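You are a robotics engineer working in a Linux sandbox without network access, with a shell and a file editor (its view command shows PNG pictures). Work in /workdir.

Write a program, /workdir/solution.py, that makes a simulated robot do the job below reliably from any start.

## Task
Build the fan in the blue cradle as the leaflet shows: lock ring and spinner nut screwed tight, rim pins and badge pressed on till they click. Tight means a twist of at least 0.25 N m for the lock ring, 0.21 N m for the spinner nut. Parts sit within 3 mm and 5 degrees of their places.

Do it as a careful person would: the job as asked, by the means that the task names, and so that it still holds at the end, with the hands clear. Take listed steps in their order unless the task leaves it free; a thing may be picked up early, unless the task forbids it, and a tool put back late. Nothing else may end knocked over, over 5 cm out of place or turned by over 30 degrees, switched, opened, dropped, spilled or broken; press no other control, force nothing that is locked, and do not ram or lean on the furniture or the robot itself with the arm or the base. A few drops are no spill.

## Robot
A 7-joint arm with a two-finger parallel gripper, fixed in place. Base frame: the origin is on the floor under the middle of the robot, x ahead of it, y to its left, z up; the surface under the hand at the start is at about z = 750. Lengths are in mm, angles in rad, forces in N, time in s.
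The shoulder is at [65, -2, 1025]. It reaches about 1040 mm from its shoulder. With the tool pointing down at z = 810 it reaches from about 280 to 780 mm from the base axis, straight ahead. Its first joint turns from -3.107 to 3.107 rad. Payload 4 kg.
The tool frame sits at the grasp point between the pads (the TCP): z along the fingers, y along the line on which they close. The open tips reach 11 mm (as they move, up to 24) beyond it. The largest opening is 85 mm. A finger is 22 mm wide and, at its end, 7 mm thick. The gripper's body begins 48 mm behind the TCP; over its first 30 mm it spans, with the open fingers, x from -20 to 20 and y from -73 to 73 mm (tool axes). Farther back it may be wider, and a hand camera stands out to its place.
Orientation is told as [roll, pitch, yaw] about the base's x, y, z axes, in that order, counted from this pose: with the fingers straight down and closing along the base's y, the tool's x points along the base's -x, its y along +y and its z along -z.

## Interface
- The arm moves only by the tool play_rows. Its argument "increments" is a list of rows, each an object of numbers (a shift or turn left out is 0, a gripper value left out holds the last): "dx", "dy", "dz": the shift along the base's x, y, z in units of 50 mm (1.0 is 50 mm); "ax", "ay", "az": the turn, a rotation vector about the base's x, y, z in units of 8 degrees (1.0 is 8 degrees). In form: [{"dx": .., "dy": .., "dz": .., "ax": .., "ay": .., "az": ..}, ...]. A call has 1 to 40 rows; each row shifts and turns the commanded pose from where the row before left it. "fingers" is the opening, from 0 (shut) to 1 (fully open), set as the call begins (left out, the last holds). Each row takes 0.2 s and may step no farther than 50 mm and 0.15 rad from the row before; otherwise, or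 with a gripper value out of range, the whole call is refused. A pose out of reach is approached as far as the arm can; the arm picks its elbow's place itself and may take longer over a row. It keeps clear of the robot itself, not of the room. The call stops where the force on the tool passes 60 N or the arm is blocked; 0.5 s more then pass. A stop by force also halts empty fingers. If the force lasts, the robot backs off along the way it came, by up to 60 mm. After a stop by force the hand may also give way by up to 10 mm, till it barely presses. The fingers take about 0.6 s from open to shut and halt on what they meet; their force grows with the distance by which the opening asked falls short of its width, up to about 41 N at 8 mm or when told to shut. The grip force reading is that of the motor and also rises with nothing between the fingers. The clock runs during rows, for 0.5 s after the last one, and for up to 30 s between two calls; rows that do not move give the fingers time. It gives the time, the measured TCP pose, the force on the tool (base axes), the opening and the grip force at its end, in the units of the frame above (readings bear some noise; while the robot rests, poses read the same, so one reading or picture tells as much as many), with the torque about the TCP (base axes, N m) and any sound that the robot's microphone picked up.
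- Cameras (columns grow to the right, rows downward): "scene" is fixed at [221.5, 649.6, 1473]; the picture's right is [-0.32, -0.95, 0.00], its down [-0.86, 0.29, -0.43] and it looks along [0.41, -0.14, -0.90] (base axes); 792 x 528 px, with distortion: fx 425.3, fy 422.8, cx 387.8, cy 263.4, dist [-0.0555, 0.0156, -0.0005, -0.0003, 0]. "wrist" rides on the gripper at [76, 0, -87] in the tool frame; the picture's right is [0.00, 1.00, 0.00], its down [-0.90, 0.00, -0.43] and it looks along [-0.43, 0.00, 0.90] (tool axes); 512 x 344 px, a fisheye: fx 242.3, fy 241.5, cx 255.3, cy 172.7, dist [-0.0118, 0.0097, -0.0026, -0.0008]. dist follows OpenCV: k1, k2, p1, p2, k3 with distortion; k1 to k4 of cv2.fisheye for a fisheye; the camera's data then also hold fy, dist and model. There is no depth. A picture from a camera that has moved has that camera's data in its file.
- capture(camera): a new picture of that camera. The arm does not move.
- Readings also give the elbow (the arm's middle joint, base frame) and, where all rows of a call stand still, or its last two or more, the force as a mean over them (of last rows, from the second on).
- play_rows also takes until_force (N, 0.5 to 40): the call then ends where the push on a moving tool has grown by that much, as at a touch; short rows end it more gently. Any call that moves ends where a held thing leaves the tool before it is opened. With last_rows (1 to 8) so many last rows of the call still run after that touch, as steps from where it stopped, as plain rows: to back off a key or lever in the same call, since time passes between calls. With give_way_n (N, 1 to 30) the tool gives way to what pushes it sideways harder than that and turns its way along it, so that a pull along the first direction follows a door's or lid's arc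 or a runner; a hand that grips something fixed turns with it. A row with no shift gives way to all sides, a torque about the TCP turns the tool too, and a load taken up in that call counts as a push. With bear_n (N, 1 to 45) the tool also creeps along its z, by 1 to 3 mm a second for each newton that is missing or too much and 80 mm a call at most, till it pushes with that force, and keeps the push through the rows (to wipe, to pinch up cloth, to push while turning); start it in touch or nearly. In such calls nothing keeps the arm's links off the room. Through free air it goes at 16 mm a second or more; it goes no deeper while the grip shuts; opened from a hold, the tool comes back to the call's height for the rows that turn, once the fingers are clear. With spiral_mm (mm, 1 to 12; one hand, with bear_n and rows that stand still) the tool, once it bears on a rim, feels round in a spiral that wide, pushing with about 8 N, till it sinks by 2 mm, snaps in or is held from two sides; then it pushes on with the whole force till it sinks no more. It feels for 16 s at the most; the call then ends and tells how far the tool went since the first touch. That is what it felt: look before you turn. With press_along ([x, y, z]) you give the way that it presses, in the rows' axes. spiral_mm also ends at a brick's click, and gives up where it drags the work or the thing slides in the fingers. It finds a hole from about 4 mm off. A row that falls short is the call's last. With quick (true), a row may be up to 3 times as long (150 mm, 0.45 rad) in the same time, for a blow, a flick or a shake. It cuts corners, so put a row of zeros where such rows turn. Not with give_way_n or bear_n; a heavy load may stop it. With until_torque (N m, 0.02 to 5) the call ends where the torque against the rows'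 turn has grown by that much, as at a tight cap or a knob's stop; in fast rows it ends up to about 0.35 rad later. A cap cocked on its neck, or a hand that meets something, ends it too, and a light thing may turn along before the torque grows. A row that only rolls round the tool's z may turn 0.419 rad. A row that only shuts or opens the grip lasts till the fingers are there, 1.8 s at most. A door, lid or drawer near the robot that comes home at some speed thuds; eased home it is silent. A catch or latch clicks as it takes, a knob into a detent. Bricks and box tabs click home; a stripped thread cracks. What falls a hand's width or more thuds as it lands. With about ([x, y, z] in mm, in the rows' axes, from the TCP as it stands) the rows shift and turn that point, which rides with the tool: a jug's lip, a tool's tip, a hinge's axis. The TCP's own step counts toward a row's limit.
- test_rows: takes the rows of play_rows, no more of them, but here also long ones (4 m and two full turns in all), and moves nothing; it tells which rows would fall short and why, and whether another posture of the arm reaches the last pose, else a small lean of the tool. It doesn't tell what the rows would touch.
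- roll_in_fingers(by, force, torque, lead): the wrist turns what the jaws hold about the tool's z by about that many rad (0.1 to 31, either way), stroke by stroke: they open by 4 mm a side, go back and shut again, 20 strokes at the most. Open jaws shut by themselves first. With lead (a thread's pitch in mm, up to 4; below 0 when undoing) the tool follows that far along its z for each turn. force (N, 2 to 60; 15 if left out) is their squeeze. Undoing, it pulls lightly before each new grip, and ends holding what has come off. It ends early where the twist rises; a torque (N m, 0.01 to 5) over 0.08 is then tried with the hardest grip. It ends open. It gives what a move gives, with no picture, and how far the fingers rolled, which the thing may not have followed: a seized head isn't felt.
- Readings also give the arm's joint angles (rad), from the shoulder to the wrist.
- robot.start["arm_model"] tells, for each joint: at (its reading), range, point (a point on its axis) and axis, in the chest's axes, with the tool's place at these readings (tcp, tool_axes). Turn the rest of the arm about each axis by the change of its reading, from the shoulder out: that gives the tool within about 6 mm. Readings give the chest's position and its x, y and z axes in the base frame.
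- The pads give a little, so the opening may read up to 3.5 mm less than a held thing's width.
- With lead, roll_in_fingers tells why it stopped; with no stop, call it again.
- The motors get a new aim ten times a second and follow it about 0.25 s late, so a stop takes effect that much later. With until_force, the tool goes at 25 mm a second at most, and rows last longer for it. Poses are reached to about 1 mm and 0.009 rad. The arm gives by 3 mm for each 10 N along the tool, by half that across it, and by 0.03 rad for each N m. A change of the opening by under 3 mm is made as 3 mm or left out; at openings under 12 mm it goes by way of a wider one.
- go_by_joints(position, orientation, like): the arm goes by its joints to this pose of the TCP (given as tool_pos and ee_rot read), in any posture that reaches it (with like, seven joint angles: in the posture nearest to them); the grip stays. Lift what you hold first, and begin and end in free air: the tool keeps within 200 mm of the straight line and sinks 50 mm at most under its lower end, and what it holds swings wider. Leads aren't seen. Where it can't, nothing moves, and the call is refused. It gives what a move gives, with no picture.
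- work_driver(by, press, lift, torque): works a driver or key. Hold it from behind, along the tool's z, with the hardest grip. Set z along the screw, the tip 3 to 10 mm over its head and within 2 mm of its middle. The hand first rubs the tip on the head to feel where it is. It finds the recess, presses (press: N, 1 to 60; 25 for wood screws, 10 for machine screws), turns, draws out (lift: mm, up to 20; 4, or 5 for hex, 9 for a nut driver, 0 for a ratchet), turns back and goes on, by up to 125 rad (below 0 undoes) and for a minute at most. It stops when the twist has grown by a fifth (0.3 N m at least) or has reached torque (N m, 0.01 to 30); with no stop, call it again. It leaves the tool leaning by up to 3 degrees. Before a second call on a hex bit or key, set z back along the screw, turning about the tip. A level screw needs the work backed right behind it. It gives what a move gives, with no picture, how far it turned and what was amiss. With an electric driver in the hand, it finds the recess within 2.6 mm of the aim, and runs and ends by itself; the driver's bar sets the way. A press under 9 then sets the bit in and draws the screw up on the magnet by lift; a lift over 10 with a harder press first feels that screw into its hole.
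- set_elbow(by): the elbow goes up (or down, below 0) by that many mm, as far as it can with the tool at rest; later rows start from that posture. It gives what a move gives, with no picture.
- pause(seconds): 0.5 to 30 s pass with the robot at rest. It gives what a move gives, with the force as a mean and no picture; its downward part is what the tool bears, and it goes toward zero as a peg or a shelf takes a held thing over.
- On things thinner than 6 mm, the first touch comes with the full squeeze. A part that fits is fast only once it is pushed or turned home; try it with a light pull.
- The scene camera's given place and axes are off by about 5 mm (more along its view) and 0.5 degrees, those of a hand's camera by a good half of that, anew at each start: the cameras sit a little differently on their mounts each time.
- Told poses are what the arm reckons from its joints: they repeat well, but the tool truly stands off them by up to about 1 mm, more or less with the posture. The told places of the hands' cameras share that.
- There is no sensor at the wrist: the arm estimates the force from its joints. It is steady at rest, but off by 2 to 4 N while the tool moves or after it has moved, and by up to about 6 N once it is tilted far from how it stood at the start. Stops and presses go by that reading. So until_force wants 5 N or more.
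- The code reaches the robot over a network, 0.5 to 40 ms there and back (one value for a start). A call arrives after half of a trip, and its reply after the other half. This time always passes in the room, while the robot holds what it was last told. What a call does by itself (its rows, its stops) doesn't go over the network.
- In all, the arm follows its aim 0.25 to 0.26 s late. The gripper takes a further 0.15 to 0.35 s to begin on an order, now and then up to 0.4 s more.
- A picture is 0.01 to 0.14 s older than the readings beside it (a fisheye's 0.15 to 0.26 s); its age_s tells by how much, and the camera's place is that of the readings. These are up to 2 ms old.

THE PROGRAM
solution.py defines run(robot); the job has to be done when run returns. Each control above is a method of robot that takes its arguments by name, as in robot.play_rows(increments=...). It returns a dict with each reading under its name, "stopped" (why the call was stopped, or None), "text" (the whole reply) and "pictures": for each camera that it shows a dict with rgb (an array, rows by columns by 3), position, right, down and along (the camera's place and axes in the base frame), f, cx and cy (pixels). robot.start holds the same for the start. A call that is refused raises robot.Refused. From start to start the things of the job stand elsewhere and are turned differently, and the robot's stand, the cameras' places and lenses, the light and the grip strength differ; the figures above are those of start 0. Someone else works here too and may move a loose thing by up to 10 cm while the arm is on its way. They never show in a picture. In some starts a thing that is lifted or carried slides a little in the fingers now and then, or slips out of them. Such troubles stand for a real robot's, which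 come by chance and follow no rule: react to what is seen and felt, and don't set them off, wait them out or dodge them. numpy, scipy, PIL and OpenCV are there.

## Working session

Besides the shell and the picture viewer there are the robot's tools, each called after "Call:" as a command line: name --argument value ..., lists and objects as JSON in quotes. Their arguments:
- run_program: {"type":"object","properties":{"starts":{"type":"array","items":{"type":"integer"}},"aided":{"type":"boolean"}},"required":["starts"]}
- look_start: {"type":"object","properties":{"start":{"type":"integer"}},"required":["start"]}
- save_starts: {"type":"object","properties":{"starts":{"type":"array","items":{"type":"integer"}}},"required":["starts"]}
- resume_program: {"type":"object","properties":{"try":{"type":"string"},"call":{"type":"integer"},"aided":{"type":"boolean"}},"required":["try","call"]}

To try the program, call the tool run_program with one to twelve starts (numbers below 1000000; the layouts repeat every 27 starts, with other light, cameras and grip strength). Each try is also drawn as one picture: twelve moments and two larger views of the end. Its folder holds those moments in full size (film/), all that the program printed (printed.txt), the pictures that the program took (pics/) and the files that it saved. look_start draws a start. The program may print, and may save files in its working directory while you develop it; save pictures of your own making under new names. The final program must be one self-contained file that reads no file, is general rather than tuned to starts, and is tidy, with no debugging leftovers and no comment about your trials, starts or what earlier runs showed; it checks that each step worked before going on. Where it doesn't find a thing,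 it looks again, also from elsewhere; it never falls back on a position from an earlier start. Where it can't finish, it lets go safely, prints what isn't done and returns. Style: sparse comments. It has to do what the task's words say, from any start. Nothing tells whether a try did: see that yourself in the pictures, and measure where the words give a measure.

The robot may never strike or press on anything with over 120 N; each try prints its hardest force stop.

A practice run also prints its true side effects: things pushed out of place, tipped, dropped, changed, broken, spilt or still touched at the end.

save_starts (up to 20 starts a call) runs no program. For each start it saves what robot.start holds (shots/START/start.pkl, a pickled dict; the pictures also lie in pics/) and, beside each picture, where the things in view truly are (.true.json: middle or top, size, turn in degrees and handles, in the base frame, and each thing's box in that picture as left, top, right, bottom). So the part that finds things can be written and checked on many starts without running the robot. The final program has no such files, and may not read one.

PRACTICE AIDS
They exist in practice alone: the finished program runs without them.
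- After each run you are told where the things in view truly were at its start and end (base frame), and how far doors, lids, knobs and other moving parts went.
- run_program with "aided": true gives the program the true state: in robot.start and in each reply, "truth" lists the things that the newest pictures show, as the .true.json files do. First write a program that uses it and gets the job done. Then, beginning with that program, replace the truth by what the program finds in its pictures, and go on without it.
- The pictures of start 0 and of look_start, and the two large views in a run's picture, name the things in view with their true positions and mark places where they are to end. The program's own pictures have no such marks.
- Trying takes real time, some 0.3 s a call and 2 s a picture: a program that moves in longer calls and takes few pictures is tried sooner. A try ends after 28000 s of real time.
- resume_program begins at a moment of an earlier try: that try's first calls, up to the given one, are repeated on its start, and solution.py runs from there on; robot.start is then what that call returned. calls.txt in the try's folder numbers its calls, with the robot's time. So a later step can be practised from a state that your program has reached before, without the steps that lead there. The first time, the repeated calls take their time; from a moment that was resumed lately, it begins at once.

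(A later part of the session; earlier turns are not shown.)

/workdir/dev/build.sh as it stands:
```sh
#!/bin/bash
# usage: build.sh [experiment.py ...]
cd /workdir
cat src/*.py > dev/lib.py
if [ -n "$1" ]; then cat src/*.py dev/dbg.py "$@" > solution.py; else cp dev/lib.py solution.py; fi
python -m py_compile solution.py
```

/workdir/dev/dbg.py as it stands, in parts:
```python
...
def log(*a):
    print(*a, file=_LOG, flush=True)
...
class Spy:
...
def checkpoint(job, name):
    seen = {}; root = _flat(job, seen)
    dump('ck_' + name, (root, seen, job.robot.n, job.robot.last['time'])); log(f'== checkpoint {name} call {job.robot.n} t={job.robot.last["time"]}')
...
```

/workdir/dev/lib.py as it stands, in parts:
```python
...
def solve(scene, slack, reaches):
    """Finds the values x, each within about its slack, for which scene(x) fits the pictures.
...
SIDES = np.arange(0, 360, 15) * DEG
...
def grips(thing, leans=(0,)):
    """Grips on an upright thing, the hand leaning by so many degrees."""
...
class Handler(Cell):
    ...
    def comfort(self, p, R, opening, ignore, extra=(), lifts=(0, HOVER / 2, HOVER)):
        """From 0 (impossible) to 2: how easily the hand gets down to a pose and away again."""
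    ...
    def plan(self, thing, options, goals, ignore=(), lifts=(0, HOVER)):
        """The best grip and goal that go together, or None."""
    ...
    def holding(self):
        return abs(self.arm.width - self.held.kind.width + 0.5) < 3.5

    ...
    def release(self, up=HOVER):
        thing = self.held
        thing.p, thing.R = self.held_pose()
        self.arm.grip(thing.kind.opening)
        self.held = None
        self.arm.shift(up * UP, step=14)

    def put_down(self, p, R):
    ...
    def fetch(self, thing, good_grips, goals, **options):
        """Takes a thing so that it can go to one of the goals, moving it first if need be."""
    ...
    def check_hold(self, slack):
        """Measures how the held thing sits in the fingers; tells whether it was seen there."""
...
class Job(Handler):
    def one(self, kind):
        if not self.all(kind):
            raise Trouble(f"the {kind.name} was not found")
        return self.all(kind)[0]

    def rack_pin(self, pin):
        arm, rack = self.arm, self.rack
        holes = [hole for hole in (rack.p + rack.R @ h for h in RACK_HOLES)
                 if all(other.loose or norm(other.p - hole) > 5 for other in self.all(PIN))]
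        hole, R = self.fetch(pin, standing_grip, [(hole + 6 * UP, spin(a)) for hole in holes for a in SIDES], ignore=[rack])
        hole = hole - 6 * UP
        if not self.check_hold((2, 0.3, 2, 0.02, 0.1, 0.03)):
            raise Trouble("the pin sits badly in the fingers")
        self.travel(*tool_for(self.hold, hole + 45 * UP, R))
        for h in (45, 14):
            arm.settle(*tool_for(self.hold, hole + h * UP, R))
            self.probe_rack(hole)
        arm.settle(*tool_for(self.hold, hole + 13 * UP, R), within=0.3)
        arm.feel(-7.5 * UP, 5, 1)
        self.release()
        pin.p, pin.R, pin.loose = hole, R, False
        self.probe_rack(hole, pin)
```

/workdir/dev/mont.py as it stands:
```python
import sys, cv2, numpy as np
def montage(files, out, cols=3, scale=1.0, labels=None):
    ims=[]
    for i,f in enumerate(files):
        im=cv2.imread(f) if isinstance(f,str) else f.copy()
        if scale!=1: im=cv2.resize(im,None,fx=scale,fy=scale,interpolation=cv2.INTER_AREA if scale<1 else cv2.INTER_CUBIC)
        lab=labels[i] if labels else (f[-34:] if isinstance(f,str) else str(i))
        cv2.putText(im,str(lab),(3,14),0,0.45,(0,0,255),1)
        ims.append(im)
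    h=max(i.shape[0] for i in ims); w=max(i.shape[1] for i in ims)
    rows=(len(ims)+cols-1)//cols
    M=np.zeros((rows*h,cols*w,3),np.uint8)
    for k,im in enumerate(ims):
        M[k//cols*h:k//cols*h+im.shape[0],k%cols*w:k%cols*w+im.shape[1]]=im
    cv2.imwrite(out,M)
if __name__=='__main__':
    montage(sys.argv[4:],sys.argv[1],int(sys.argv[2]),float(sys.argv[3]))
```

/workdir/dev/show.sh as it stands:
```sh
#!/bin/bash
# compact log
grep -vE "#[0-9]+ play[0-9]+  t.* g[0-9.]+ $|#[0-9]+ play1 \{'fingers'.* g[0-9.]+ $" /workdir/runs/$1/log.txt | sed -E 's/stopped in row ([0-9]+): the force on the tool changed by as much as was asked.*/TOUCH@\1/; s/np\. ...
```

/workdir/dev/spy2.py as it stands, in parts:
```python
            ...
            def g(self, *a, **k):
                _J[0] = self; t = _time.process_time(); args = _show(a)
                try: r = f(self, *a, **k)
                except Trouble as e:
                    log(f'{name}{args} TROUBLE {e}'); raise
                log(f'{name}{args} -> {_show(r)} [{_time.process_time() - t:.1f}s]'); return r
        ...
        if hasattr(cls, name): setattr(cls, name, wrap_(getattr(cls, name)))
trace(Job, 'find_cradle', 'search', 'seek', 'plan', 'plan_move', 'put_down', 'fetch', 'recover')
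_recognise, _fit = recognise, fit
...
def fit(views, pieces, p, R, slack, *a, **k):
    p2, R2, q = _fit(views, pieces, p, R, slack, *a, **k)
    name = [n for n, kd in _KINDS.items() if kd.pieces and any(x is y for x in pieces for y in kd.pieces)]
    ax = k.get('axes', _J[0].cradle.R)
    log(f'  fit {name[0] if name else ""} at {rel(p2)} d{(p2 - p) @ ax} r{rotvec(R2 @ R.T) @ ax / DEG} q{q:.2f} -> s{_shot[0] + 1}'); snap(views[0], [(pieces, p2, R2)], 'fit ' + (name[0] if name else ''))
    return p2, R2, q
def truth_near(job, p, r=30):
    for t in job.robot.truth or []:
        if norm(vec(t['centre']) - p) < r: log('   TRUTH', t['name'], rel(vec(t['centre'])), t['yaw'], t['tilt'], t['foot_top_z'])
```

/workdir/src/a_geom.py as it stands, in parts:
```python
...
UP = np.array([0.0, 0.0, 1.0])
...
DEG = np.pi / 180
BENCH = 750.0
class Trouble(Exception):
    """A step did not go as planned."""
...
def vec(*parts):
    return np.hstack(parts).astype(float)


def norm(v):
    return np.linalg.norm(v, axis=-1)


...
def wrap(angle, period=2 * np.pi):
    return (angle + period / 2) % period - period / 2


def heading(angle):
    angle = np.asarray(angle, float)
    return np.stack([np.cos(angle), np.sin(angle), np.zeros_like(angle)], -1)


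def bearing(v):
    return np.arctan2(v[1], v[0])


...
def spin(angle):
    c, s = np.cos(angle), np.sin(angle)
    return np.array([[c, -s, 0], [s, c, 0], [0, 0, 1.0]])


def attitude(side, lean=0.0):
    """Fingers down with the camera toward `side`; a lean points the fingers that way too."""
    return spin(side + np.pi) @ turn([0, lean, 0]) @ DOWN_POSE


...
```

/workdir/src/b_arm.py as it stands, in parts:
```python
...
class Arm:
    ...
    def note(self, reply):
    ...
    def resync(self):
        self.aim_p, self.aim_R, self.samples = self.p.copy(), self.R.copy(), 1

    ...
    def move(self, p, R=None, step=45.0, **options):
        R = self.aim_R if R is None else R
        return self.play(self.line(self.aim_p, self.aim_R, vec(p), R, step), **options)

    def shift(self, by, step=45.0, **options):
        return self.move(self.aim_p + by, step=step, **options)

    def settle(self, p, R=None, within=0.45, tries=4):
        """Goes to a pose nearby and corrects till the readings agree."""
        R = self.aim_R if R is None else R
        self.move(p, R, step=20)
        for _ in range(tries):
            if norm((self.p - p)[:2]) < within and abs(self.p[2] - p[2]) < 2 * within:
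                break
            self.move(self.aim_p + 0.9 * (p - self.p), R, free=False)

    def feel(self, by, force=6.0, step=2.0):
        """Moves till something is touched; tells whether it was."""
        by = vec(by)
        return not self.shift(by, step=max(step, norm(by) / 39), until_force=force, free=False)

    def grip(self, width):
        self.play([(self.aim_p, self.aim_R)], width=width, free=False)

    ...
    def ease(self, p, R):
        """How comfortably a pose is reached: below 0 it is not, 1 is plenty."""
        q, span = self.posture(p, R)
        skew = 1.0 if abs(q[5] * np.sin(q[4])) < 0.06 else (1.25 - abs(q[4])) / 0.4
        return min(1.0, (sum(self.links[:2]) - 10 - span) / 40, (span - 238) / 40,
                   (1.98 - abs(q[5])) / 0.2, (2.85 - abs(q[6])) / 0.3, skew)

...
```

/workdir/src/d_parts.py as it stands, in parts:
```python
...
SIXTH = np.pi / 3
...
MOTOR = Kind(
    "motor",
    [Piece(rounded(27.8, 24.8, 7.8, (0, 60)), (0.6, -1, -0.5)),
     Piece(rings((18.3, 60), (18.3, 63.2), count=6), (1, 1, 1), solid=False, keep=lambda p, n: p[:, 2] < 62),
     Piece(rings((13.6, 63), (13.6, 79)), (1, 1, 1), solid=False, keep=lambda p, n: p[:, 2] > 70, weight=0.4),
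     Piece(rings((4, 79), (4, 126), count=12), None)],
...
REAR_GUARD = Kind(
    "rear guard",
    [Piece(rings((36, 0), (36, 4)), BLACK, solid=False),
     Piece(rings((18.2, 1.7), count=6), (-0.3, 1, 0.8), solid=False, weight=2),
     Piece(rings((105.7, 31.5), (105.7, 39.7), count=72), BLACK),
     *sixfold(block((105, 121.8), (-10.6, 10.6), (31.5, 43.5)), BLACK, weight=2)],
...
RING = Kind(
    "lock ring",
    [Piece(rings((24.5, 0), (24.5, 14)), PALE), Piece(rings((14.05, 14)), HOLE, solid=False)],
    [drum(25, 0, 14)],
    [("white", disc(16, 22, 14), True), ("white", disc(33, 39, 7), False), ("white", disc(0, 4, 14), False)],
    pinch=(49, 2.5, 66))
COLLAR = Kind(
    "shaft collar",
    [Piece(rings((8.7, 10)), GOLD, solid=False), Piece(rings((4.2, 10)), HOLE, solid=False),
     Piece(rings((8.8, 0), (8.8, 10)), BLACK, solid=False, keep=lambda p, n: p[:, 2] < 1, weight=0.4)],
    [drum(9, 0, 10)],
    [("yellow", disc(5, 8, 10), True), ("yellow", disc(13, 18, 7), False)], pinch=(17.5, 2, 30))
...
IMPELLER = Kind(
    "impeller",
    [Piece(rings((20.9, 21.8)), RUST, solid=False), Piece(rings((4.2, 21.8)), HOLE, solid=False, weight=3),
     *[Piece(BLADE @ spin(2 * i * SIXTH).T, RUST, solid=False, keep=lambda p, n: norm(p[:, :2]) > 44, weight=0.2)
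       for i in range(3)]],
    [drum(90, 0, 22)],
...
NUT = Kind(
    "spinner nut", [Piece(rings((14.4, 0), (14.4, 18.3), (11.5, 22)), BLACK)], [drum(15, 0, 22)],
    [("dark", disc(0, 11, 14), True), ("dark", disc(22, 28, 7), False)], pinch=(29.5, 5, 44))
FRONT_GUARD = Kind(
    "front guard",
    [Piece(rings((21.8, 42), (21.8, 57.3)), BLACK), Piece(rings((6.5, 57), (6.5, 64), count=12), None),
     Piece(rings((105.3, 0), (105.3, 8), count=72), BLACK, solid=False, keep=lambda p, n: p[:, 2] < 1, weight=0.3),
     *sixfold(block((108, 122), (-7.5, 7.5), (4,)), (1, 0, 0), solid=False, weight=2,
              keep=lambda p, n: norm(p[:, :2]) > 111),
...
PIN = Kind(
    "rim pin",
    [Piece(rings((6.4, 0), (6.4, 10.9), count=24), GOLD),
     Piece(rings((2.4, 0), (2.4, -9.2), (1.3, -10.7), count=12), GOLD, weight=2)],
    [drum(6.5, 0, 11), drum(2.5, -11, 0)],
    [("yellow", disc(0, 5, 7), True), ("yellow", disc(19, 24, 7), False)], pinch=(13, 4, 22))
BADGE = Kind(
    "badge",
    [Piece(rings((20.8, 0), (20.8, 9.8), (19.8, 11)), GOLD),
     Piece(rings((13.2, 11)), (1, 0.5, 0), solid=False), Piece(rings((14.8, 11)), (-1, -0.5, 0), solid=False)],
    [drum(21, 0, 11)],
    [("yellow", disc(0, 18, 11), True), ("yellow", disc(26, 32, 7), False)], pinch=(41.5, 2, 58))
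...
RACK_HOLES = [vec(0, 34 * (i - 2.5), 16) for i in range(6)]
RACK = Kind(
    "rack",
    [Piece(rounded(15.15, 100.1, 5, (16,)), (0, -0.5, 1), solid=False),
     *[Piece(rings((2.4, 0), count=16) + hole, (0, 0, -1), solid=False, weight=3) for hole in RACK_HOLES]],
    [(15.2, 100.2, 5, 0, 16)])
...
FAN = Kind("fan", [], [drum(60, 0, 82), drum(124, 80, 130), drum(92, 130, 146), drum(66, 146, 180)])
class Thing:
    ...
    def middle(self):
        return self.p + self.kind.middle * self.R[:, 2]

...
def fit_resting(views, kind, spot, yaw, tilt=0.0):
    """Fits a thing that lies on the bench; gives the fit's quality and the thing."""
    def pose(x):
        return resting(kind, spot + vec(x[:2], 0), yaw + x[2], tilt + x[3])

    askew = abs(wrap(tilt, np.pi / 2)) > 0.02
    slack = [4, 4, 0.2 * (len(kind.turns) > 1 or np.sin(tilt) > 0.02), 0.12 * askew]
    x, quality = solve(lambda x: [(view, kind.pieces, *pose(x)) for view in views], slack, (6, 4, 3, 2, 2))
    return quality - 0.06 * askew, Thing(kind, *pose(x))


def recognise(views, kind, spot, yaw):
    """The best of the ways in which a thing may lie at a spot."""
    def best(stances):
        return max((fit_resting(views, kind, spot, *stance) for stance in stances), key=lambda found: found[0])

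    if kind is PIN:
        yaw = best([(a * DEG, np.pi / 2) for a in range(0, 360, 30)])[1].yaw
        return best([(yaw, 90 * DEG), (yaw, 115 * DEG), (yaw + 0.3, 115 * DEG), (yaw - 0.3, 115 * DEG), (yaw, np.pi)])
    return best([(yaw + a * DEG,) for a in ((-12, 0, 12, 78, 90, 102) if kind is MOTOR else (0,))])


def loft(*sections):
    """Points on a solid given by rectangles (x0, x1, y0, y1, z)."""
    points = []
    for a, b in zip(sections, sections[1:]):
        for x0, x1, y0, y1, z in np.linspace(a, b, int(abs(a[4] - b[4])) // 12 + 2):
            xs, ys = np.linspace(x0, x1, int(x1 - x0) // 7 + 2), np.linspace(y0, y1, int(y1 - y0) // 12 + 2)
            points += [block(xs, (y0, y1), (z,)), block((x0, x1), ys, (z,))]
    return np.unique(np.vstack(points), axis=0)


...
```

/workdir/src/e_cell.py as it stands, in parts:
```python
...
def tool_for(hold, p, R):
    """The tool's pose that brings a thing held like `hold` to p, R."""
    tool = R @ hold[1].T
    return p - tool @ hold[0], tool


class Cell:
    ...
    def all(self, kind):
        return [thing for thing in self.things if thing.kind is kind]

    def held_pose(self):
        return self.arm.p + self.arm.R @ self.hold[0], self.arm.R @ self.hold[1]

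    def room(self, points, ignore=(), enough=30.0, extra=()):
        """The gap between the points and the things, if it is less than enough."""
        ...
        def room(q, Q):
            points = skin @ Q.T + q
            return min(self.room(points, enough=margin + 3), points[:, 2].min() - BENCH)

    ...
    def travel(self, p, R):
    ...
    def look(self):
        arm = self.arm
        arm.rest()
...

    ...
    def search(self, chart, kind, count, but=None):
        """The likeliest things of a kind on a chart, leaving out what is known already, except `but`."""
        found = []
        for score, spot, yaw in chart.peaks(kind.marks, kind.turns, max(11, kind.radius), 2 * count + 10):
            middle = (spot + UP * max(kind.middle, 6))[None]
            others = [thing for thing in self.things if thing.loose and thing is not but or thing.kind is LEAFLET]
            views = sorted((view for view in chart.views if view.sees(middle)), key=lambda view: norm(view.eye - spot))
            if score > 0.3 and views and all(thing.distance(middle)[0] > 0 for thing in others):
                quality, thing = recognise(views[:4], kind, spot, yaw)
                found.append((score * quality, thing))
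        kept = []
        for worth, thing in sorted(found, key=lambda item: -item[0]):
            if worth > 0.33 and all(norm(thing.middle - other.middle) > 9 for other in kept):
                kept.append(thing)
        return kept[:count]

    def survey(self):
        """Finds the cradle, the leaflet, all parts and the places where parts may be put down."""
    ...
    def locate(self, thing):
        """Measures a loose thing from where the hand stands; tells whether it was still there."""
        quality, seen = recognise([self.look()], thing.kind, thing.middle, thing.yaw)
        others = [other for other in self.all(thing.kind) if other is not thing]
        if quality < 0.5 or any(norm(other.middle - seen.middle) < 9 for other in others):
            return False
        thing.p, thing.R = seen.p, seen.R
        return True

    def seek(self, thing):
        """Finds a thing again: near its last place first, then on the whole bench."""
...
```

```bash
cd /workdir; dev/show.sh 020_start21 210 | grep -v "^  #.*g[0-9.]* $"
```

```text
  #2 set_ {'by': 80} t7.2 p[389.9, 7.0, 1080.0] f[-0.1, 2.8, 0.4] m[-0.37, -0.1, -0.03] w85.2 g0.1 out of reach, approached as far as the arm can: row 1
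  #9 set_ {'by': 80} t16.6 p[231.1, -282.1, 1079.9] f[-0.1, 1.4, 0.2] m[-0.01, -0.09, 0.12] w85.2 g0.1 out of reach, approached as far as the arm can: row 1
find_cradle() -> cradle@[415.  390.1 750. ]y44t0 [3.6s]
  #14 set_ {'by': 80} t28.5 p[148.7, 619.4, 1039.0] f[-1.4, 3.3, -1.4] m[-0.24, -0.14, -0.1] w85.2 g0.1 out of reach, approached as far as the arm can: row 1
  #30 set_ {'by': 80} t53.0 p[359.3, 347.5, 915.1] f[0.9, 2.4, 0.8] m[-0.12, 0.18, 0.13] w85.2 g0.1 out of reach, approached as far as the arm can: row 1
  #34 set_ {'by': 80} t58.8 p[359.4, 347.6, 915.0] f[0.3, 2.8, 1.0] m[-0.41, -0.14, 0.24] w85.2 g0.1 out of reach, approached as far as the arm can: row 1
  #41 set_ {'by': 80} t71.3 p[422.9, 282.2, 914.7] f[-0.7, 2.0, -0.1] m[-0.19, -0.05, 0.16] w85.2 g0.1 out of reach, approached as far as the arm can: row 1
search(impeller 1) -> (impeller@[164.6 199.    0. ]y69t0) [0.8s]
search(rear guard 1) -> (rear guard@[-96.8 316.4   0. ]y17t0) [0.7s]
search(front guard 1) -> (front guard@[-106.9 -399.     0. ]y29t0) [0.6s]
search(motor 1) -> (motor@[-115.1   44.     0. ]y19t0) [1.5s]
search(badge 1) -> (badge@[297.7 309.4   0. ]y0t0) [0.5s]
search(lock ring 1) -> (lock ring@[161.4   8.4   0. ]y0t0) [0.4s]
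search(spinner nut 1) -> (spinner nut@[ -74.3 -140.     0. ]y0t0) [0.3s]
search(shaft collar 1) -> (shaft collar@[ 228.9 -468.9    0. ]y0t0) [0.4s]
search(rim pin 6) -> (rim pin@[119.  -97.    6.5]y82t90 rim pin@[-85.  129.5   6.5]y-22t90 rim pin@[-123.7 -132.8    6.5]y-61t90 rim pin@[-121.4 -182.6    6.5]y-53t90 rim pin@[-198.3  139.     6.5]y81t90 rim pi
mount [ 1.3   1.21 -0.5   2.73  0.06  9.49] spots 671 (leaflet@[ 306.2 -145.5  -42.1]y48t26)
== checkpoint survey call 43 t=72.3
plan(rim pin@[ 14.2 -69.2  12. ]y-253t130 ()) -> None [0.0s]
plan_move(rim pin@[ 14.2 -69.2  12. ]y-253t130 ()) -> (grip(side -43 lean 0 cost 0.8) ([  19.8 -115.5   11.6])) [0.1s]
  seen rim pin@[ 14.1 -69.5  10.2]y-251t112 q0.89 moved [ 0.52 -1.07]
plan_move(rim pin@[ 14.1 -69.5  10.2]y-251t112 ()) -> (grip(side -56 lean 0 cost 0.5) ([  22.2 -115.4   10.2])) [0.1s]
  #54 set_ {'by': 80} t94.7 p[511.6, 317.6, 800.5] f[-1.6, 2.4, -1.0] m[-0.4, -0.23, 0.12] w12.9 g43.2 out of reach, approached as far as the arm can: row 1
  #56 play10 {'until_force': 5} t97.9 p[511.8, 317.2, 775.1] f[-2.2, 2.3, 2.9] m[-0.32, -0.22, 0.16] w12.9 g43.0 TOUCH@10
put_down([  22.2 -115.4   10.2]) -> None [0.0s]
plan(rim pin@[  22.1 -115.3    6.5]y-251t90 (grip(side 109 lean 55 cost 0.0))) -> (grip(side 109 lean 55 cost 0.0) ([-170.  -51.   22.])) [0.1s]
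  seen rim pin@[  21.7 -110.6    8.4]y-255t100 q0.78 moved [-3.97  2.99]
plan(rim pin@[  21.7 -110.6    8.4]y-255t100 ()) -> None [0.0s]
plan_move(rim pin@[  21.7 -110.6    8.4]y-255t100 ()) -> (grip(side 105 lean 0 cost 0.0) ([  20.  -114.6    8.4])) [0.3s]
  seen rim pin@[  22.1 -110.3    6.5]y-254t90 q0.91 moved [0.14 0.41]
plan_move(rim pin@[  22.1 -110.3    6.5]y-254t90 ()) -> (grip(side 106 lean 0 cost 0.0) ([  19.9 -114.5    6.5])) [0.3s]
  #84 play10 {'until_force': 5} t133.5 p[509.2, 325.5, 775.1] f[-2.2, 3.6, 2.5] m[-0.53, -0.18, 0.19] w12.3 g43.3 TOUCH@9
put_down([  19.9 -114.5    6.5]) -> None [0.0s]
plan(rim pin@[  20.1 -114.2    6.5]y-224t90 (grip(side 136 lean 55 cost 0.0))) -> (grip(side 136 lean 55 cost 0.0) ([-170.  -51.   22.])) [0.1s]
  #89 set_ {'by': 80} t140.7 p[520.3, 314.8, 814.1] f[-1.1, 3.1, -0.2] m[0.01, 0.19, 0.24] w21.9 g0.2 out of reach, approached as far as the arm can: row 1
  seen rim pin@[  19.7 -113.6    6.5]y-224t90 q0.93 moved [-0.67  0.09]
plan(rim pin@[  19.7 -113.6    6.5]y-224t90 (grip(side 136 lean 55 cost 0.0))) -> (grip(side 136 lean 55 cost 0.0) ([-170.  -51.   22.])) [0.1s]
fetch(rim pin@[ 14.2 -69.2  12. ]y-253t130) -> ([-170.  -51.   22.]) [1.8s]
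  fit rim pin at [  19.6 -113.7   45.1] d[-0.9  -0.26  0.44] r[ 0.23  2.37 -0.4 ] q0.81 -> s5
  #103 set_ {'by': 80} t157.4 p[340.2, 253.9, 831.1] f[0.0, 1.1, 3.4] m[0.28, -0.25, 0.21] w12.3 g42.8 out of reach, approached as far as the arm can: row 1
  fit rack at [-170.    -0.1    0. ] d[ 0.02 -0.09  0.  ] r[0. 0. 0.] q0.74 -> s6
  fit rim pin at [-168.2  -50.9   60.7] d[ 1.24  0.14 -0.89] r[-0.02 -0.55 -0.02] q0.58 -> s7
  fit rack at [-169.5    0.     0.6] d[0.54 0.03 0.6 ] r[0. 0. 0.] q0.64 -> s8
  fit rim pin at [-170.5  -51.6   30.4] d[-0.1   0.66 -0.34] r[-0.94 -0.63  1.65] q0.58 -> s9
  fit rack at [-170.     0.2    0.1] d[-0.04  0.2   0.09] r[0. 0. 0.] q0.70 -> s10
  fit rim pin at [-170.4  -51.4   18.8] d[-0.38 -0.35  2.82] r[0. 0. 0.] q0.51 -> s11
   TRUTH rim pin [-171.8  -51.4   18. ] 60.0 13 [755.0, 780.0]
plan(rim pin@[119.  -97.    6.5]y82t90 (grip(side 82 lean 55 cost 0.0))) -> None [0.0s]
plan_move(rim pin@[119.  -97.    6.5]y82t90 ()) -> (grip(side 82 lean 0 cost 0.0) ([125.5 -94.4   6.5])) [0.2s]
  seen rim pin@[118.6 -97.    6.5]y81t90 q0.94 moved [-0.3  -0.26]
plan_move(rim pin@[118.6 -97.    6.5]y81t90 ()) -> (grip(side 81 lean 0 cost 0.0) ([125.5 -94.4   6.5])) [0.2s]
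  #140 play10 {'until_force': 5} t192.6 p[562.4, 413.1, 775.4] f[0.8, 1.4, 1.3] m[-0.13, 0.15, 0.22] w12.9 g43.2 TOUCH@9
put_down([125.5 -94.4   6.5]) -> None [0.0s]
plan(rim pin@[125.4 -94.9   6.5]y51t90 (grip(side 51 lean 55 cost 0.0))) -> (grip(side 51 lean 55 cost 0.0) ([-170.  -85.   22.])) [0.1s]
  #145 set_ {'by': 80} t200.1 p[552.2, 401.0, 813.5] f[-0.4, 3.6, -3.0] m[0.06, -0.15, -0.15] w22.5 g0.0 out of reach, approached as far as the arm can: row 1
  seen rim pin@[125.5 -93.8   6.5]y51t90 q0.93 moved [-0.76  0.86]
plan(rim pin@[125.5 -93.8   6.5]y51t90 (grip(side 51 lean 55 cost 0.0))) -> (grip(side 51 lean 55 cost 0.0) ([-170.  -85.   22.])) [0.1s]
fetch(rim pin@[119.  -97.    6.5]y82t90) -> ([-170.  -85.   22.]) [0.9s]
  fit rim pin at [125.6 -93.7  47.1] d[-0.23 -0.28 -0.32] r[ 0.39  0.49 -0.67] q0.99 -> s14
  #156 set_ {'by': 80} t214.0 p[369.1, 215.4, 832.3] f[0.3, 0.9, 0.6] m[0.15, 0.03, 0.16] w12.9 g42.8 out of reach, approached as far as the arm can: row 1
  fit rack at [-169.6   -0.4    0.3] d[ 0.37 -0.36  0.28] r[0. 0. 0.] q0.82 -> s15
  fit rim pin at [-169.3  -85.6   61.2] d[ 0.72  0.26 -0.53] r[-0.35 -0.84  0.57] q0.54 -> s16
  fit rack at [-169.8   -0.4    0.3] d[ 0.23 -0.39  0.29] r[0. 0. 0.] q0.79 -> s17
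  fit rim pin at [-170.8  -84.    30.2] d[-1.01 -0.09  0.6 ] r[ 0.05  4.35 -0.08] q0.38 -> s18
  fit rack at [-169.7   -0.6    0.3] d[ 0.32 -0.59  0.3 ] r[0. 0. 0.] q0.74 -> s19
  fit rim pin at [-170.1  -84.7   15.7] d[-0.13  0.35 -0.33] r[0. 0. 0.] q0.60 -> s20
   TRUTH rim pin [-169.7  -84.7   16. ] 0.0 0 [755.0, 777.0]
plan(rim pin@[-85.  129.5   6.5]y-22t90 (grip(side -22 lean 55 cost 0.0))) -> None [0.0s]
plan_move(rim pin@[-85.  129.5   6.5]y-22t90 ()) -> (grip(side -22 lean 0 cost 0.0) ([-74.5 129.4   6.5])) [0.3s]
  seen rim pin@[-84.4 129.2   6.5]y-22t90 q0.91 moved [0.56 0.23]
plan_move(rim pin@[-84.4 129.2   6.5]y-22t90 ()) -> (grip(side -22 lean 0 cost 0.0) ([-74.5 129.4   6.5])) [0.3s]
  #183 set_ {'by': 80} t242.6 p[262.0, 431.0, 801.6] f[-1.1, 1.2, -0.3] m[-0.12, -0.35, 0.07] w12.9 g42.7 out of reach, approached as far as the arm can: row 1
  #186 play10 {'until_force': 5} t246.5 p[260.8, 430.5, 776.2] f[-2.1, 1.5, 3.0] m[-0.29, -0.25, 0.22] w12.9 g43.2 TOUCH@9
put_down([-74.5 129.4   6.5]) -> None [0.0s]
plan(rim pin@[-75.7 129.4   6.5]y38t90 (grip(side 38 lean 55 cost 0.0))) -> (grip(side 38 lean 55 cost 0.0) ([-170.   85.   22.])) [0.1s]
  #191 set_ {'by': 80} t254.4 p[248.9, 421.1, 813.9] f[-2.6, 3.6, -4.3] m[0.08, -0.46, -0.36] w22.5 g0.1 out of reach, approached as far as the arm can: row 1
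  seen rim pin@[-76.8 127.4   7.9]y38t98 q0.90 moved [ 0.72 -2.1 ]
plan(rim pin@[-76.8 127.4   7.9]y38t98 (grip(side 38 lean 55 cost 0.0))) -> (grip(side 38 lean 55 cost 0.0) ([-170.   85.   22.])) [0.1s]
fetch(rim pin@[-85.  129.5   6.5]y-22t90) -> ([-170.   85.   22.]) [1.1s]
  fit rim pin at [-76.9 127.6  46.5] d[-0.72 -0.21  0.45] r[ 0.29 -4.47 -0.59] q1.00 -> s23
  #202 play24  t271.5 p[211.8, 340.6, 830.5] f[-1.2, 1.5, 2.2] m[-0.17, 0.17, -0.01] w12.3 g42.4 out of reach, approached as far as the arm can: row 24 (row 24: joint 6, 7 at its end (1 is at the shoulder); sho
  #203 set_ {'by': 80} t272.3 p[211.8, 340.7, 830.7] f[-1.2, 1.5, 2.1] m[-0.16, 0.16, -0.02] w12.3 g43.1 out of reach, approached as far as the arm can: row 1
  #204 play2  t273.3 p[210.7, 339.6, 830.6] f[-0.4, 1.3, 2.6] m[-0.16, 0.34, 0.0] w12.3 g42.7 out of reach, approached as far as the arm can: row 2 (row 2: joint 6, 7 at its end (1 is at the shoulder); short by
  #205 set_ {'by': 80} t274.1 p[210.8, 339.7, 830.7] f[-0.5, 1.4, 2.5] m[-0.17, 0.32, -0.02] w12.3 g43.6 out of reach, approached as far as the arm can: row 1
  #206 play2  t275.0 p[210.0, 338.6, 830.6] f[-1.6, 2.2, 0.4] m[-0.25, 0.04, -0.09] w12.3 g42.5 out of reach, approached as far as the arm can: row 2 (row 2: joint 6, 7 at its end (1 is at the shoulder); short 
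  #207 set_ {'by': 80} t275.9 p[210.0, 338.6, 830.7] f[-1.5, 2.1, 0.4] m[-0.25, 0.04, -0.09] w12.3 g43.0 out of reach, approached as far as the arm can: row 1
TROUBLE a pose was not reached
```

```bash
cd /workdir/runs/020_start21 && python - <<'E'
import cv2,glob,sys; sys.path.insert(0,'/workdir/dev')
from mont import montage
fs=[glob.glob(f's{n:02d}_*')[0] for n in (2,4,5,7,8,9,11,18,20,22)]
ims=[cv2.imread(f)[230:530,360:660] for f in fs]
montage(ims,'/workdir/view/a.png',5,1,fs)
E
```

```text
(no output)
```

View /workdir/view/a.png

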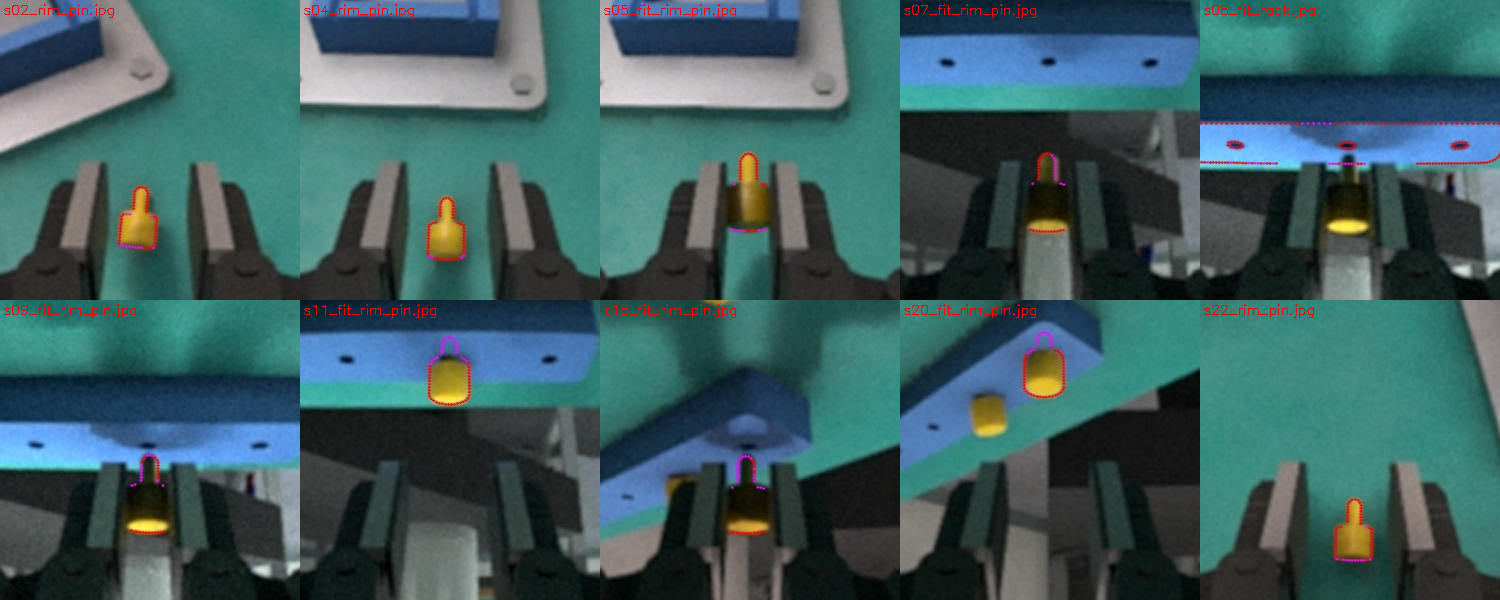

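```bash
cd /workdir; grep -E "#(9[2-9]|11[0-9]|12[0-2]|16[4-9]|17[0-2]) " runs/020_start21/log.txt | cut -c1-170
```

```text
  #92 play1  t142.8 p[519.6, 314.8, 796.8] f[-1.7, 2.9, 0.8] m[-0.02, -0.1, 0.28] w21.9 g0.1 
  #93 play8 {'until_force': 7} t144.9 p[520.0, 315.1, 774.1] f[-0.9, 2.4, 0.5] m[0.05, 0.07, 0.37] w21.9 g0.0 
  #94 play1  t145.6 p[519.9, 315.1, 774.2] f[-0.9, 2.3, 0.5] m[0.07, 0.09, 0.37] w21.9 g0.0 
  #95 play1  t146.3 p[519.3, 314.0, 774.2] f[-0.9, 3.4, -0.5] m[0.05, 0.18, 0.43] w21.9 g0.0 
  #96 play1  t147.1 p[519.9, 315.1, 774.6] f[-1.9, 3.3, -0.5] m[0.09, 0.12, 0.25] w21.9 g0.1 
  #97 play1  t147.8 p[519.9, 314.9, 774.4] f[-1.9, 3.3, -0.6] m[0.08, 0.13, 0.26] w21.9 g0.1 
  #98 play1 {'fingers': 0.0} t148.9 p[519.9, 314.9, 774.5] f[-1.89, 3.28, -0.44] m[0.08, 0.11, 0.27] w12.3 g42.9 
  #99 play3  t150.1 p[519.5, 314.6, 814.4] f[0.7, 2.9, -2.5] m[0.25, 0.36, 0.3] w12.3 g42.5 
  #110 play1  t162.0 p[339.6, 253.0, 799.2] f[-0.7, 0.3, 2.4] m[0.33, -0.25, 0.17] w12.3 g42.9 
  #111 play1  t162.8 p[340.3, 253.9, 799.3] f[-0.7, 1.3, 3.2] m[0.2, -0.31, 0.23] w12.3 g43.1 
  #112 play1  t163.5 p[340.4, 253.9, 799.3] f[-0.9, 1.4, 3.2] m[0.19, -0.32, 0.23] w12.3 g42.7 
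  #113 play1  t164.2 p[340.2, 253.1, 799.1] f[-0.6, 1.1, 3.5] m[0.25, -0.31, 0.18] w12.3 g43.0 
  #114 play1  t164.9 p[340.2, 253.3, 799.3] f[-0.9, 1.6, 3.4] m[0.16, -0.34, 0.25] w12.3 g42.6 
  #115 play8 {'until_force': 5} t167.1 p[340.6, 253.7, 792.4] f[1.3, 1.2, 2.3] m[0.1, -0.04, 0.13] w12.3 g42.5 
  #116 play1 {'fingers': 0.26} t168.2 p[340.6, 253.7, 792.5] f[1.32, 1.11, 2.4] m[0.1, -0.06, 0.15] w22.5 g0.1 
  #117 play3  t169.3 p[340.1, 253.6, 832.6] f[-2.4, 1.7, 1.8] m[-0.04, -0.49, 0.39] w22.5 g0.0 
  #120 play1 {'fingers': 0.26} t171.4 p[340.2, 253.6, 832.2] f[-2.29, 1.76, 1.74] m[-0.06, -0.47, 0.38] w22.5 g0.2 
  #121 play11  t174.1 p[562.1, 405.7, 815.6] f[-0.4, 2.7, 0.5] m[-0.4, -0.05, 0.14] w22.5 g0.0 
  #164 play2  t219.7 p[368.3, 215.6, 800.1] f[-1.5, 1.0, 2.3] m[0.18, -0.36, 0.19] w12.9 g43.4 
  #167 play1  t221.5 p[368.5, 215.4, 799.8] f[-2.0, 0.5, 2.0] m[0.25, -0.46, 0.13] w12.9 g43.4 
  #168 play8 {'until_force': 5} t223.6 p[368.3, 215.5, 793.2] f[-0.5, 0.9, 3.0] m[0.21, -0.46, 0.12] w12.9 g42.7 
  #169 play1 {'fingers': 0.26} t224.8 p[368.7, 214.7, 793.3] f[-0.04, 1.53, 2.82] m[0.09, -0.32, 0.13] w22.5 g0.0 
  #170 play3  t225.9 p[368.5, 215.1, 833.5] f[-2.4, 1.3, 1.0] m[0.14, -0.33, 0.21] w22.5 g0.0 
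```

```bash
cd /workdir && python - <<'E'
s=open('src/b_arm.py').read()
s=s.replace('''        skew = 1.0 if abs(q[5] * np.sin(q[4])) < 0.06 else (1.25 - abs(q[4])) / 0.4
''','''        unflipped = (q[5] * np.cos(q[4]) - 0.2 * abs(q[5] * np.sin(q[4])) + 0.06) / 0.25
''').replace('(2.85 - abs(q[6])) / 0.3, skew)','(2.85 - abs(q[6])) / 0.3, unflipped)')
s=s.replace('''within=0.45, tries=4):''','''within=0.45, tries=5):''').replace('''        for _ in range(tries):
            if norm((self.p - p)[:2])''','''        for i in range(tries):
            if norm((self.p - p)[:2])''').replace("self.aim_p + 0.9 * (p - self.p)","self.aim_p + 0.9 * 0.8 ** i * (p - self.p)")
open('src/b_arm.py','w').write(s)

s=open('src/d_parts.py').read()
a=s.index('    askew = abs'); b=s.index('def loft')
s=s[:a]+'''    slack = [4, 4, 0.2 * (len(kind.turns) > 1 or np.sin(tilt) > 0.02), 0.12 * (abs(wrap(tilt, np.pi / 2)) > 0.02)]
    x, quality = solve(lambda x: [(view, kind.pieces, *pose(x)) for view in views], slack, (6, 4, 3, 2, 2))
    return quality, Thing(kind, *pose(x))


def recognise(views, kind, spot, yaw, propped=False):
    """The best of the ways in which a thing may lie at a spot; a pin may be propped up on a neighbour."""
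    def best(stances):
        return max((fit_resting(views, kind, spot, *stance) for stance in stances), key=lambda found: found[0])

    if kind is not PIN:
        return best([(yaw + a * DEG,) for a in ((-12, 0, 12, 78, 90, 102) if kind is MOTOR else (0,))])
    flat = best([(a * DEG, np.pi / 2) for a in range(0, 360, 30)])
    yaw = flat[1].yaw
    raised = best([(yaw, np.pi)] + [(yaw + a, 115 * DEG) for a in (-0.3, 0, 0.3) if propped])
    return raised if raised[0] > flat[0] + 0.06 and raised[1].tilt > 100 * DEG else flat


'''+s[b:]
open('src/d_parts.py','w').write(s)

s=open('src/e_cell.py').read()
s=s.replace("quality, thing = recognise(views[:4], kind, spot, yaw)","quality, thing = recognise(views[:4], kind, spot, yaw, self.room(middle, [but]) < 17)")
s=s.replace("quality, seen = recognise([self.look()], thing.kind, thing.middle, thing.yaw)","propped = self.room(thing.middle[None], [thing]) < 17\n        quality, seen = recognise([self.look()], thing.kind, thing.middle, thing.yaw, propped)")
open('src/e_cell.py','w').write(s)
s=open('dev/spy2.py').read()
s=s.replace("def recognise(views, kind, spot, yaw):\n    q, t = _recognise(views, kind, spot, yaw)","def recognise(views, kind, spot, yaw, *a):\n    q, t = _recognise(views, kind, spot, yaw, *a)")
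s=s.replace("'fetch', 'recover')","'recover', 'lower', 'inspect', 'press')")
open('dev/spy2.py','w').write(s)
E
cat > src/g_job.py <<'E'


# ---------------------------------------------------------------- the job

SHAFT_TOP = 126.0
LEVELS = {REAR_GUARD: 60.0, RING: 64.0, COLLAR: 80.0, IMPELLER: 90.0, NUT: 112.0, FRONT_GUARD: 100.0, BADGE: 158.2}
ENTRIES = {REAR_GUARD: 79.0, RING: 79.0, FRONT_GUARD: 104.0, BADGE: 164.0}
THREAD_LENGTH, THREAD_PITCH = 7.0, 1.25
TORQUES = {RING: 0.5, NUT: 0.42}
PROBES = [np.zeros(3), *(r * heading(a * DEG) for r, step in ((1.4, 90), (2.4, 45)) for a in range(0, 360, step))]


class Job(Handler):
    """The steps of the leaflet."""

    def __init__(self, robot):
        super().__init__(robot)
        self.foot = None

    def one(self, kind):
        if not self.all(kind):
            raise Trouble(f"the {kind.name} was not found")
        return self.all(kind)[0]

    def lower(self, p, R, entry, slop=2.5, force=6.0):
        """Feels the held thing down to a pose, from where it begins to engage; tells whether it got there."""
        arm = self.arm
        for probe in PROBES:
            arm.settle(*tool_for(self.hold, p + probe + (entry + 2.5) * UP, R), within=0.3)
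            arm.feel(-(entry + 2.5 + slop) * UP, force, 1.2)
            if not self.holding():
                raise Trouble(f"the {self.held.kind.name} left the fingers")
            high = self.held_pose()[0][2] - p[2]
            if high < slop:
                return True
            arm.shift(max(entry + 3 - high, 1) * UP, step=8, free=False)
        return False

    def rack_pin(self, pin):
        """Stands a lying pin in the rack, where it can be taken from above."""
        rack = self.rack
        holes = [hole for hole in (rack.p + rack.R @ h for h in RACK_HOLES)
                 if all(other.loose or norm(other.p - hole) > 5 for other in self.all(PIN))]
        p, R = self.fetch(pin, standing_grip, [(hole + 7 * UP, spin(a)) for hole in holes for a in SIDES], ignore=[rack])
        if not self.check_hold((0.4, 0.2, 0.4, 0.01, 0.02, 0.02)):
            raise Trouble("the pin sits badly in the fingers")
        self.travel(*tool_for(self.hold, p + 25 * UP, R))
        seen, _, quality = fit([self.look()], RACK.pieces, rack.p, rack.R, (1, 1, 1, 0, 0, 0), (3, 2, 2))
        if not self.lower(p + (seen - rack.p) * (quality > 0.5), R, 4, 1.5, 5):
            raise Trouble("the pin did not go into the rack")
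        self.release()
        pin.p, pin.R, pin.loose = p - 7 * UP, R, False
        seen, _, quality = fit([self.look()], PIN.pieces[:1], pin.p, R, (1, 1, 3, 0, 0, 0))
        if quality < 0.4 or norm(seen - pin.p) > 5:
            pin.loose = True
            self.seek(pin)
            raise Trouble("the pin did not stay in the rack")

    def clear_way(self, kind):
        """Moves a part aside that could not be taken once the guard overhangs it."""
        thing, fan = self.one(kind), [Thing(FAN, self.cradle.p, self.cradle.R)]
        best = max(self.comfort(g.p, g.R, kind.opening, [thing], fan) for g in grips(thing))
        if thing.loose and best < 1.5 and norm(thing.p - self.cradle.p) < 260:
            self.move(thing, grips, fan)

    def inspect(self, thing, pieces=None, slack=(2, 2, 3, 0.02, 0.02, 0.06)):
        """Measures a part of the fan from two sides; gives the quality of the fit."""
        arm, kind, views = self.arm, thing.kind, []
        arm.grip(85)
        outward = bearing(self.foot - arm.shoulder)
        sides = sorted((outward - 0.8, outward + 0.8), key=lambda side: -heading(side) @ arm.R[:, 0])
        height, lean = (235, 18 * DEG) if kind.radius > 100 and not thing.loose else (max(thing.p[2] - BENCH, 120) + 50, 0)
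        for side in sides:
            self.travel(vec(self.foot[:2], BENCH + height) - 60 * np.sin(lean) * heading(side), attitude(side, lean))
            views.append(self.look())
        slack = vec(slack[:5], slack[5] * (len(kind.turns) > 1))
        thing.p, thing.R, quality = fit(views, pieces or kind.pieces, thing.p, thing.R, slack)
        return quality

    def fit_motor(self):
        motor, foot = self.one(MOTOR), self.cradle.p + 10 * UP
        goals = [(foot, self.cradle.R @ spin(a * DEG)) for a in (90, -90)]
        p, R = self.fetch(motor, grips, goals)
        self.travel(*tool_for(self.hold, p + 44 * UP, R))
        if not self.lower(p, R, 27, force=8):
            raise Trouble("the motor did not go into the cradle")
        self.release(75)
        self.foot, motor.loose = foot, False
        self.inspect(motor)
        self.foot = vec(motor.p[:2], foot[2])

    def put_on(self, kind, turns, rest=0.0):
        """Lowers a part over the shaft, to `rest` above its final place."""
        thing, arm = self.one(kind), self.arm
        place = self.foot + (LEVELS[kind] + rest) * UP
        clear = max(SHAFT_TOP, ENTRIES.get(kind, 0), 135 * (kind is FRONT_GUARD)) + 16 - LEVELS[kind] - rest
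        p, R = self.fetch(thing, grips, [(place, spin(a)) for a in turns], ignore=[t for t in self.things if not t.loose],
                          lifts=(0, clear))
        if kind.radius > 100 and not self.check_hold((3, 3, 3, 0.1, 0.1, 0.05) if kind is REAR_GUARD else (1, 1, 1, 0.03, 0.03, 0.05)):
            raise Trouble(f"the {kind.name} sits badly in the fingers")
        self.travel(*tool_for(self.hold, p + clear * UP, R))
        self.peek()
        entry = ENTRIES.get(kind, SHAFT_TOP) - LEVELS[kind] - rest
        arm.move(*tool_for(self.hold, p + (entry + 4) * UP, R), step=8, until_force=8)
        if not self.lower(p, R, entry):
            raise Trouble(f"the {kind.name} did not go on")
        return thing

    def confirm(self, thing):
        thing.loose = False
        self.inspect(thing)
        if thing.kind in (RING, COLLAR, IMPELLER, NUT):
            self.foot = vec(thing.p[:2], self.foot[2])

    def slide_on(self, kind, turns=SIDES[::2]):
        thing = self.put_on(kind, turns)
        self.release(70 if kind is not FRONT_GUARD else 40)
        self.confirm(thing)

    def screw_on(self, kind):
        arm = self.arm
        thing = self.put_on(kind, SIDES[::2], THREAD_LENGTH)
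        for _ in range(6):
            reply = arm.note(self.robot.roll_in_fingers(by=31.0, force=20, torque=TORQUES[kind], lead=THREAD_PITCH))
            arm.resync()
            if reply["stopped"]:
                break
        self.release(70 if kind is RING else 40)
        thing.p, thing.R = self.foot + LEVELS[kind] * UP, np.eye(3)
        self.confirm(thing)

    def fit_rear_guard(self):
        self.slide_on(REAR_GUARD, self.one(MOTOR).yaw + np.arange(6) * SIXTH)

    def fit_front_guard(self):
        rear = self.one(REAR_GUARD)
        self.inspect(rear, REAR_GUARD.pieces[2:], (1, 1, 1, 0.01, 0.01, 0.06))
        self.slide_on(FRONT_GUARD, rear.yaw + np.arange(6) * SIXTH)
E
cat > dev/x8.py <<'E'
def peek(self):
    k = self.held.kind
    fit([self.look()], k.pieces, *self.held_pose(), (3, .5, 3, .03, .1, .05), axes=self.arm.R); truth_near(self, self.held_pose()[0] + UP * k.height / 2, 15)
Job.peek = peek
def run(robot):
    job = Job(Spy(robot))
    try:
        job.survey(); checkpoint(job, 'survey')
        for pin in sorted(job.all(PIN), key=lambda t: -t.tilt):
            job.rack_pin(pin); truth_near(job, pin.p, 15)
        checkpoint(job, 'racked')
        job.fit_motor(); truth_near(job, job.foot + 63 * UP); checkpoint(job, 'motor')
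        for k in (RING, COLLAR, IMPELLER, NUT, BADGE): job.clear_way(k)
        job.fit_rear_guard(); checkpoint(job, 'rg')
        job.screw_on(RING); checkpoint(job, 'ring')
        job.slide_on(COLLAR); job.slide_on(IMPELLER); checkpoint(job, 'imp')
        job.screw_on(NUT); checkpoint(job, 'nut')
        job.fit_front_guard(); truth_near(job, job.foot + 100 * UP, 60); checkpoint(job, 'fg')
    except Exception:
        log(_tb.format_exc())
E
dev/build.sh dev/spy2.py dev/x8.py; python dev/t15.py | awk '{printf "%s; ", $0}'
cat > dev/show.sh <<'E'
#!/bin/bash
# compact log
grep -vE "^  #.* g[0-9.]+ $|set_ \{'by'|^search\(|^plan(_move)?\(.*grip\(side.*\]$|^put_down.*None" /workdir/runs/$1/log.txt | sed -E 's/stopped in row ([0-9]+): the force on the tool changed by as much as was asked.*/TOUCH@\1/; s/np\.float64//g; s/ \{\}$//; s/ m\[[^]]*\]//; s/ \[[0-9.]+s\]$//; s/ +/ /g; s/\[ /[/g; s/\. / /g; s/ \]/]/g' | cut -c1-${2:-200}
E
```

```text
0 mRmRmRmRmRmR [] 2; 1 mRmRmRmRmRmR [] 2; 2 mRmRmRmRmRmR [] 2; 3 mRRmRRmRmR [] 1; 4 mRxmRmRmRmRxx [[-149.9, -7.8, 6.5]] 2; 5 mRmRmRmRmRmR [] 2; 6 mRmRRmRxmRxx [[-39.6, 62.9, 10.5]] 2; 8 mRmRmRmRmRmR [] 2; 9 mRmRmRmRmRmR [] 2; 10 mRmRxRmRmRmR [] 5; 11 mRmRmRmRmRmR [] 2; 12 mRmRmRmRmRmR [] 2; 13 mRmRmRmRmRmR [] 2; 14 mRmRRRxmRxx [[187.0, 38.0, 6.5]] 1; 15 mRmRmRmRmRmR [] 2; 16 mRmRmRmRmRmR [] 2; 17 mRmRmRmRmRmR [] 2; 18 mRmRmRmRmRR [] 2; 19 mRmRmRmRRmR [] 2; 20 mRmRRmRmRmR [] 2; 21 mRmRmRmRmRmR [] 2; 22 mRmRmRmRmRmR [] 2; 23 mRmRmRmRmRR [] 2; 24 mRmRmRmRmRmR [] 2; 25 mRmRmRmRmRmR [] 2; 26 xmRmRmRmRmRxx [[-7.0, -59.0, 10.8]] 2; 
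```

Call:
run_program --starts '[21]' --aided true

```text
start 21: the program ran to its end; ended at 205 s after 147 calls; force stops 0; side effects: none; picture: runs/021_start21/film.png
truly, at the start (base frame, mm): fan motor middle [298.0, 346.0, 813.0], turned 19.0 degrees; dished rear guard middle [118.0, 551.0, 772.0], turned -43.0 degrees; shaft collar middle [904.0, 226.0, 755.0], turned 165.0 degrees; small impeller middle [387.0, 646.0, 761.0], turned -51.0 degrees; small front guard middle [617.0, 38.0, 782.0], turned 89.0 degrees; lock ring middle [519.0, 516.0, 757.0], turned 34.0 degrees; spinner nut middle [457.0, 244.0, 761.0], turned 122.0 degrees; centre badge middle [402.0, 825.0, 755.0], turned -35.0 degrees; rim pin middle [562.0, 411.0, 756.0], turned 81.0 degrees; rim pin middle [469.0, 357.0, 760.0], turned -46.0 degrees; rim pin middle [417.0, 215.0, 756.0], turned -61.0 degrees; rim pin middle [172.0, 354.0, 756.0], turned 83.0 degrees; rim pin middle [259.0, 428.0, 756.0], turned -21.0 degrees; rim pin middle [453.0, 182.0, 756.0], turned -54.0 degrees
truly, at the end (base frame, mm): fan motor middle [298.0, 346.0, 813.0], turned 19.0 degrees; dished rear guard middle [118.0, 551.0, 772.0], turned -43.0 degrees; shaft collar middle [904.0, 226.0, 755.0], turned 165.0 degrees; small impeller middle [387.0, 646.0, 761.0], turned -51.0 degrees; small front guard middle [617.0, 38.0, 782.0], turned 89.0 degrees; lock ring middle [519.0, 516.0, 757.0], turned 34.0 degrees; spinner nut middle [457.0, 244.0, 761.0], turned 122.0 degrees; centre badge middle [402.0, 825.0, 755.0], turned -35.0 degrees; rim pin middle [552.0, 203.0, 757.0], turned -81.0 degrees; rim pin middle [326.0, 239.0, 766.0], turned 30.0 degrees; rim pin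 middle [417.0, 215.0, 756.0], turned -61.0 degrees; rim pin middle [172.0, 354.0, 756.0], turned 83.0 degrees; rim pin middle [259.0, 428.0, 756.0], turned -21.0 degrees; rim pin middle [453.0, 182.0, 756.0], turned -54.0 degrees
```

```bash
cd /workdir; dev/show.sh 021_start21 150 | grep -vE "^plan|^ seen.*q0\.[89]|^ fit rack|^lower.*True" | tail -90
```

```text
find_cradle() -> cradle@[415 390.1 750]y44t0
== checkpoint survey call 45 t=76.1
 #63 play10 {'until_force': 5} t103.8 p[512.1, 316.9, 775.4] f[0.8, 0.3, 0.1] w12.9 g42.8 TOUCH@10
 fit rim pin at [23.4 -111.4 47.2] d[0.22 -0.08 0.13] r[0.04 0.22 -0.1] q0.77 -> s3
 fit rim pin at [-170.4 -51.4 16.1] d[-0.4 -0.38 0.1] r[0 0 0.] q0.82 -> s5
 TRUTH rim pin [-170.5 -51.4 16] 30.0 0 [755.0, 777.0]
 #106 play10 {'until_force': 5} t157.5 p[562.3, 414.1, 775.1] f[-1.3, 1.0, 2.8] w12.9 g42.6 TOUCH@10
 fit rim pin at [120.3 -89.1 46.2] d[-0.26 0.04 -0.15] r[-0.03 -0.1 0.07] q0.90 -> s8
 fit rim pin at [-170 -85 16.] d[-0 0 0.] r[0 0 0.] q0.00 -> s10
seek(rim pin@[-170 -85 16.]y0t0) -> None
Traceback (most recent call last):
 File "solution.py", line 1358, in run
 job.rack_pin(pin); truth_near(job, pin.p, 15)
 ~~~~~~~~~~~~^^^^^
 File "solution.py", line 1152, in rack_pin
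 raise Trouble("the pin did not stay in the rack")
<run_path>.Trouble: the pin did not stay in the rack
```

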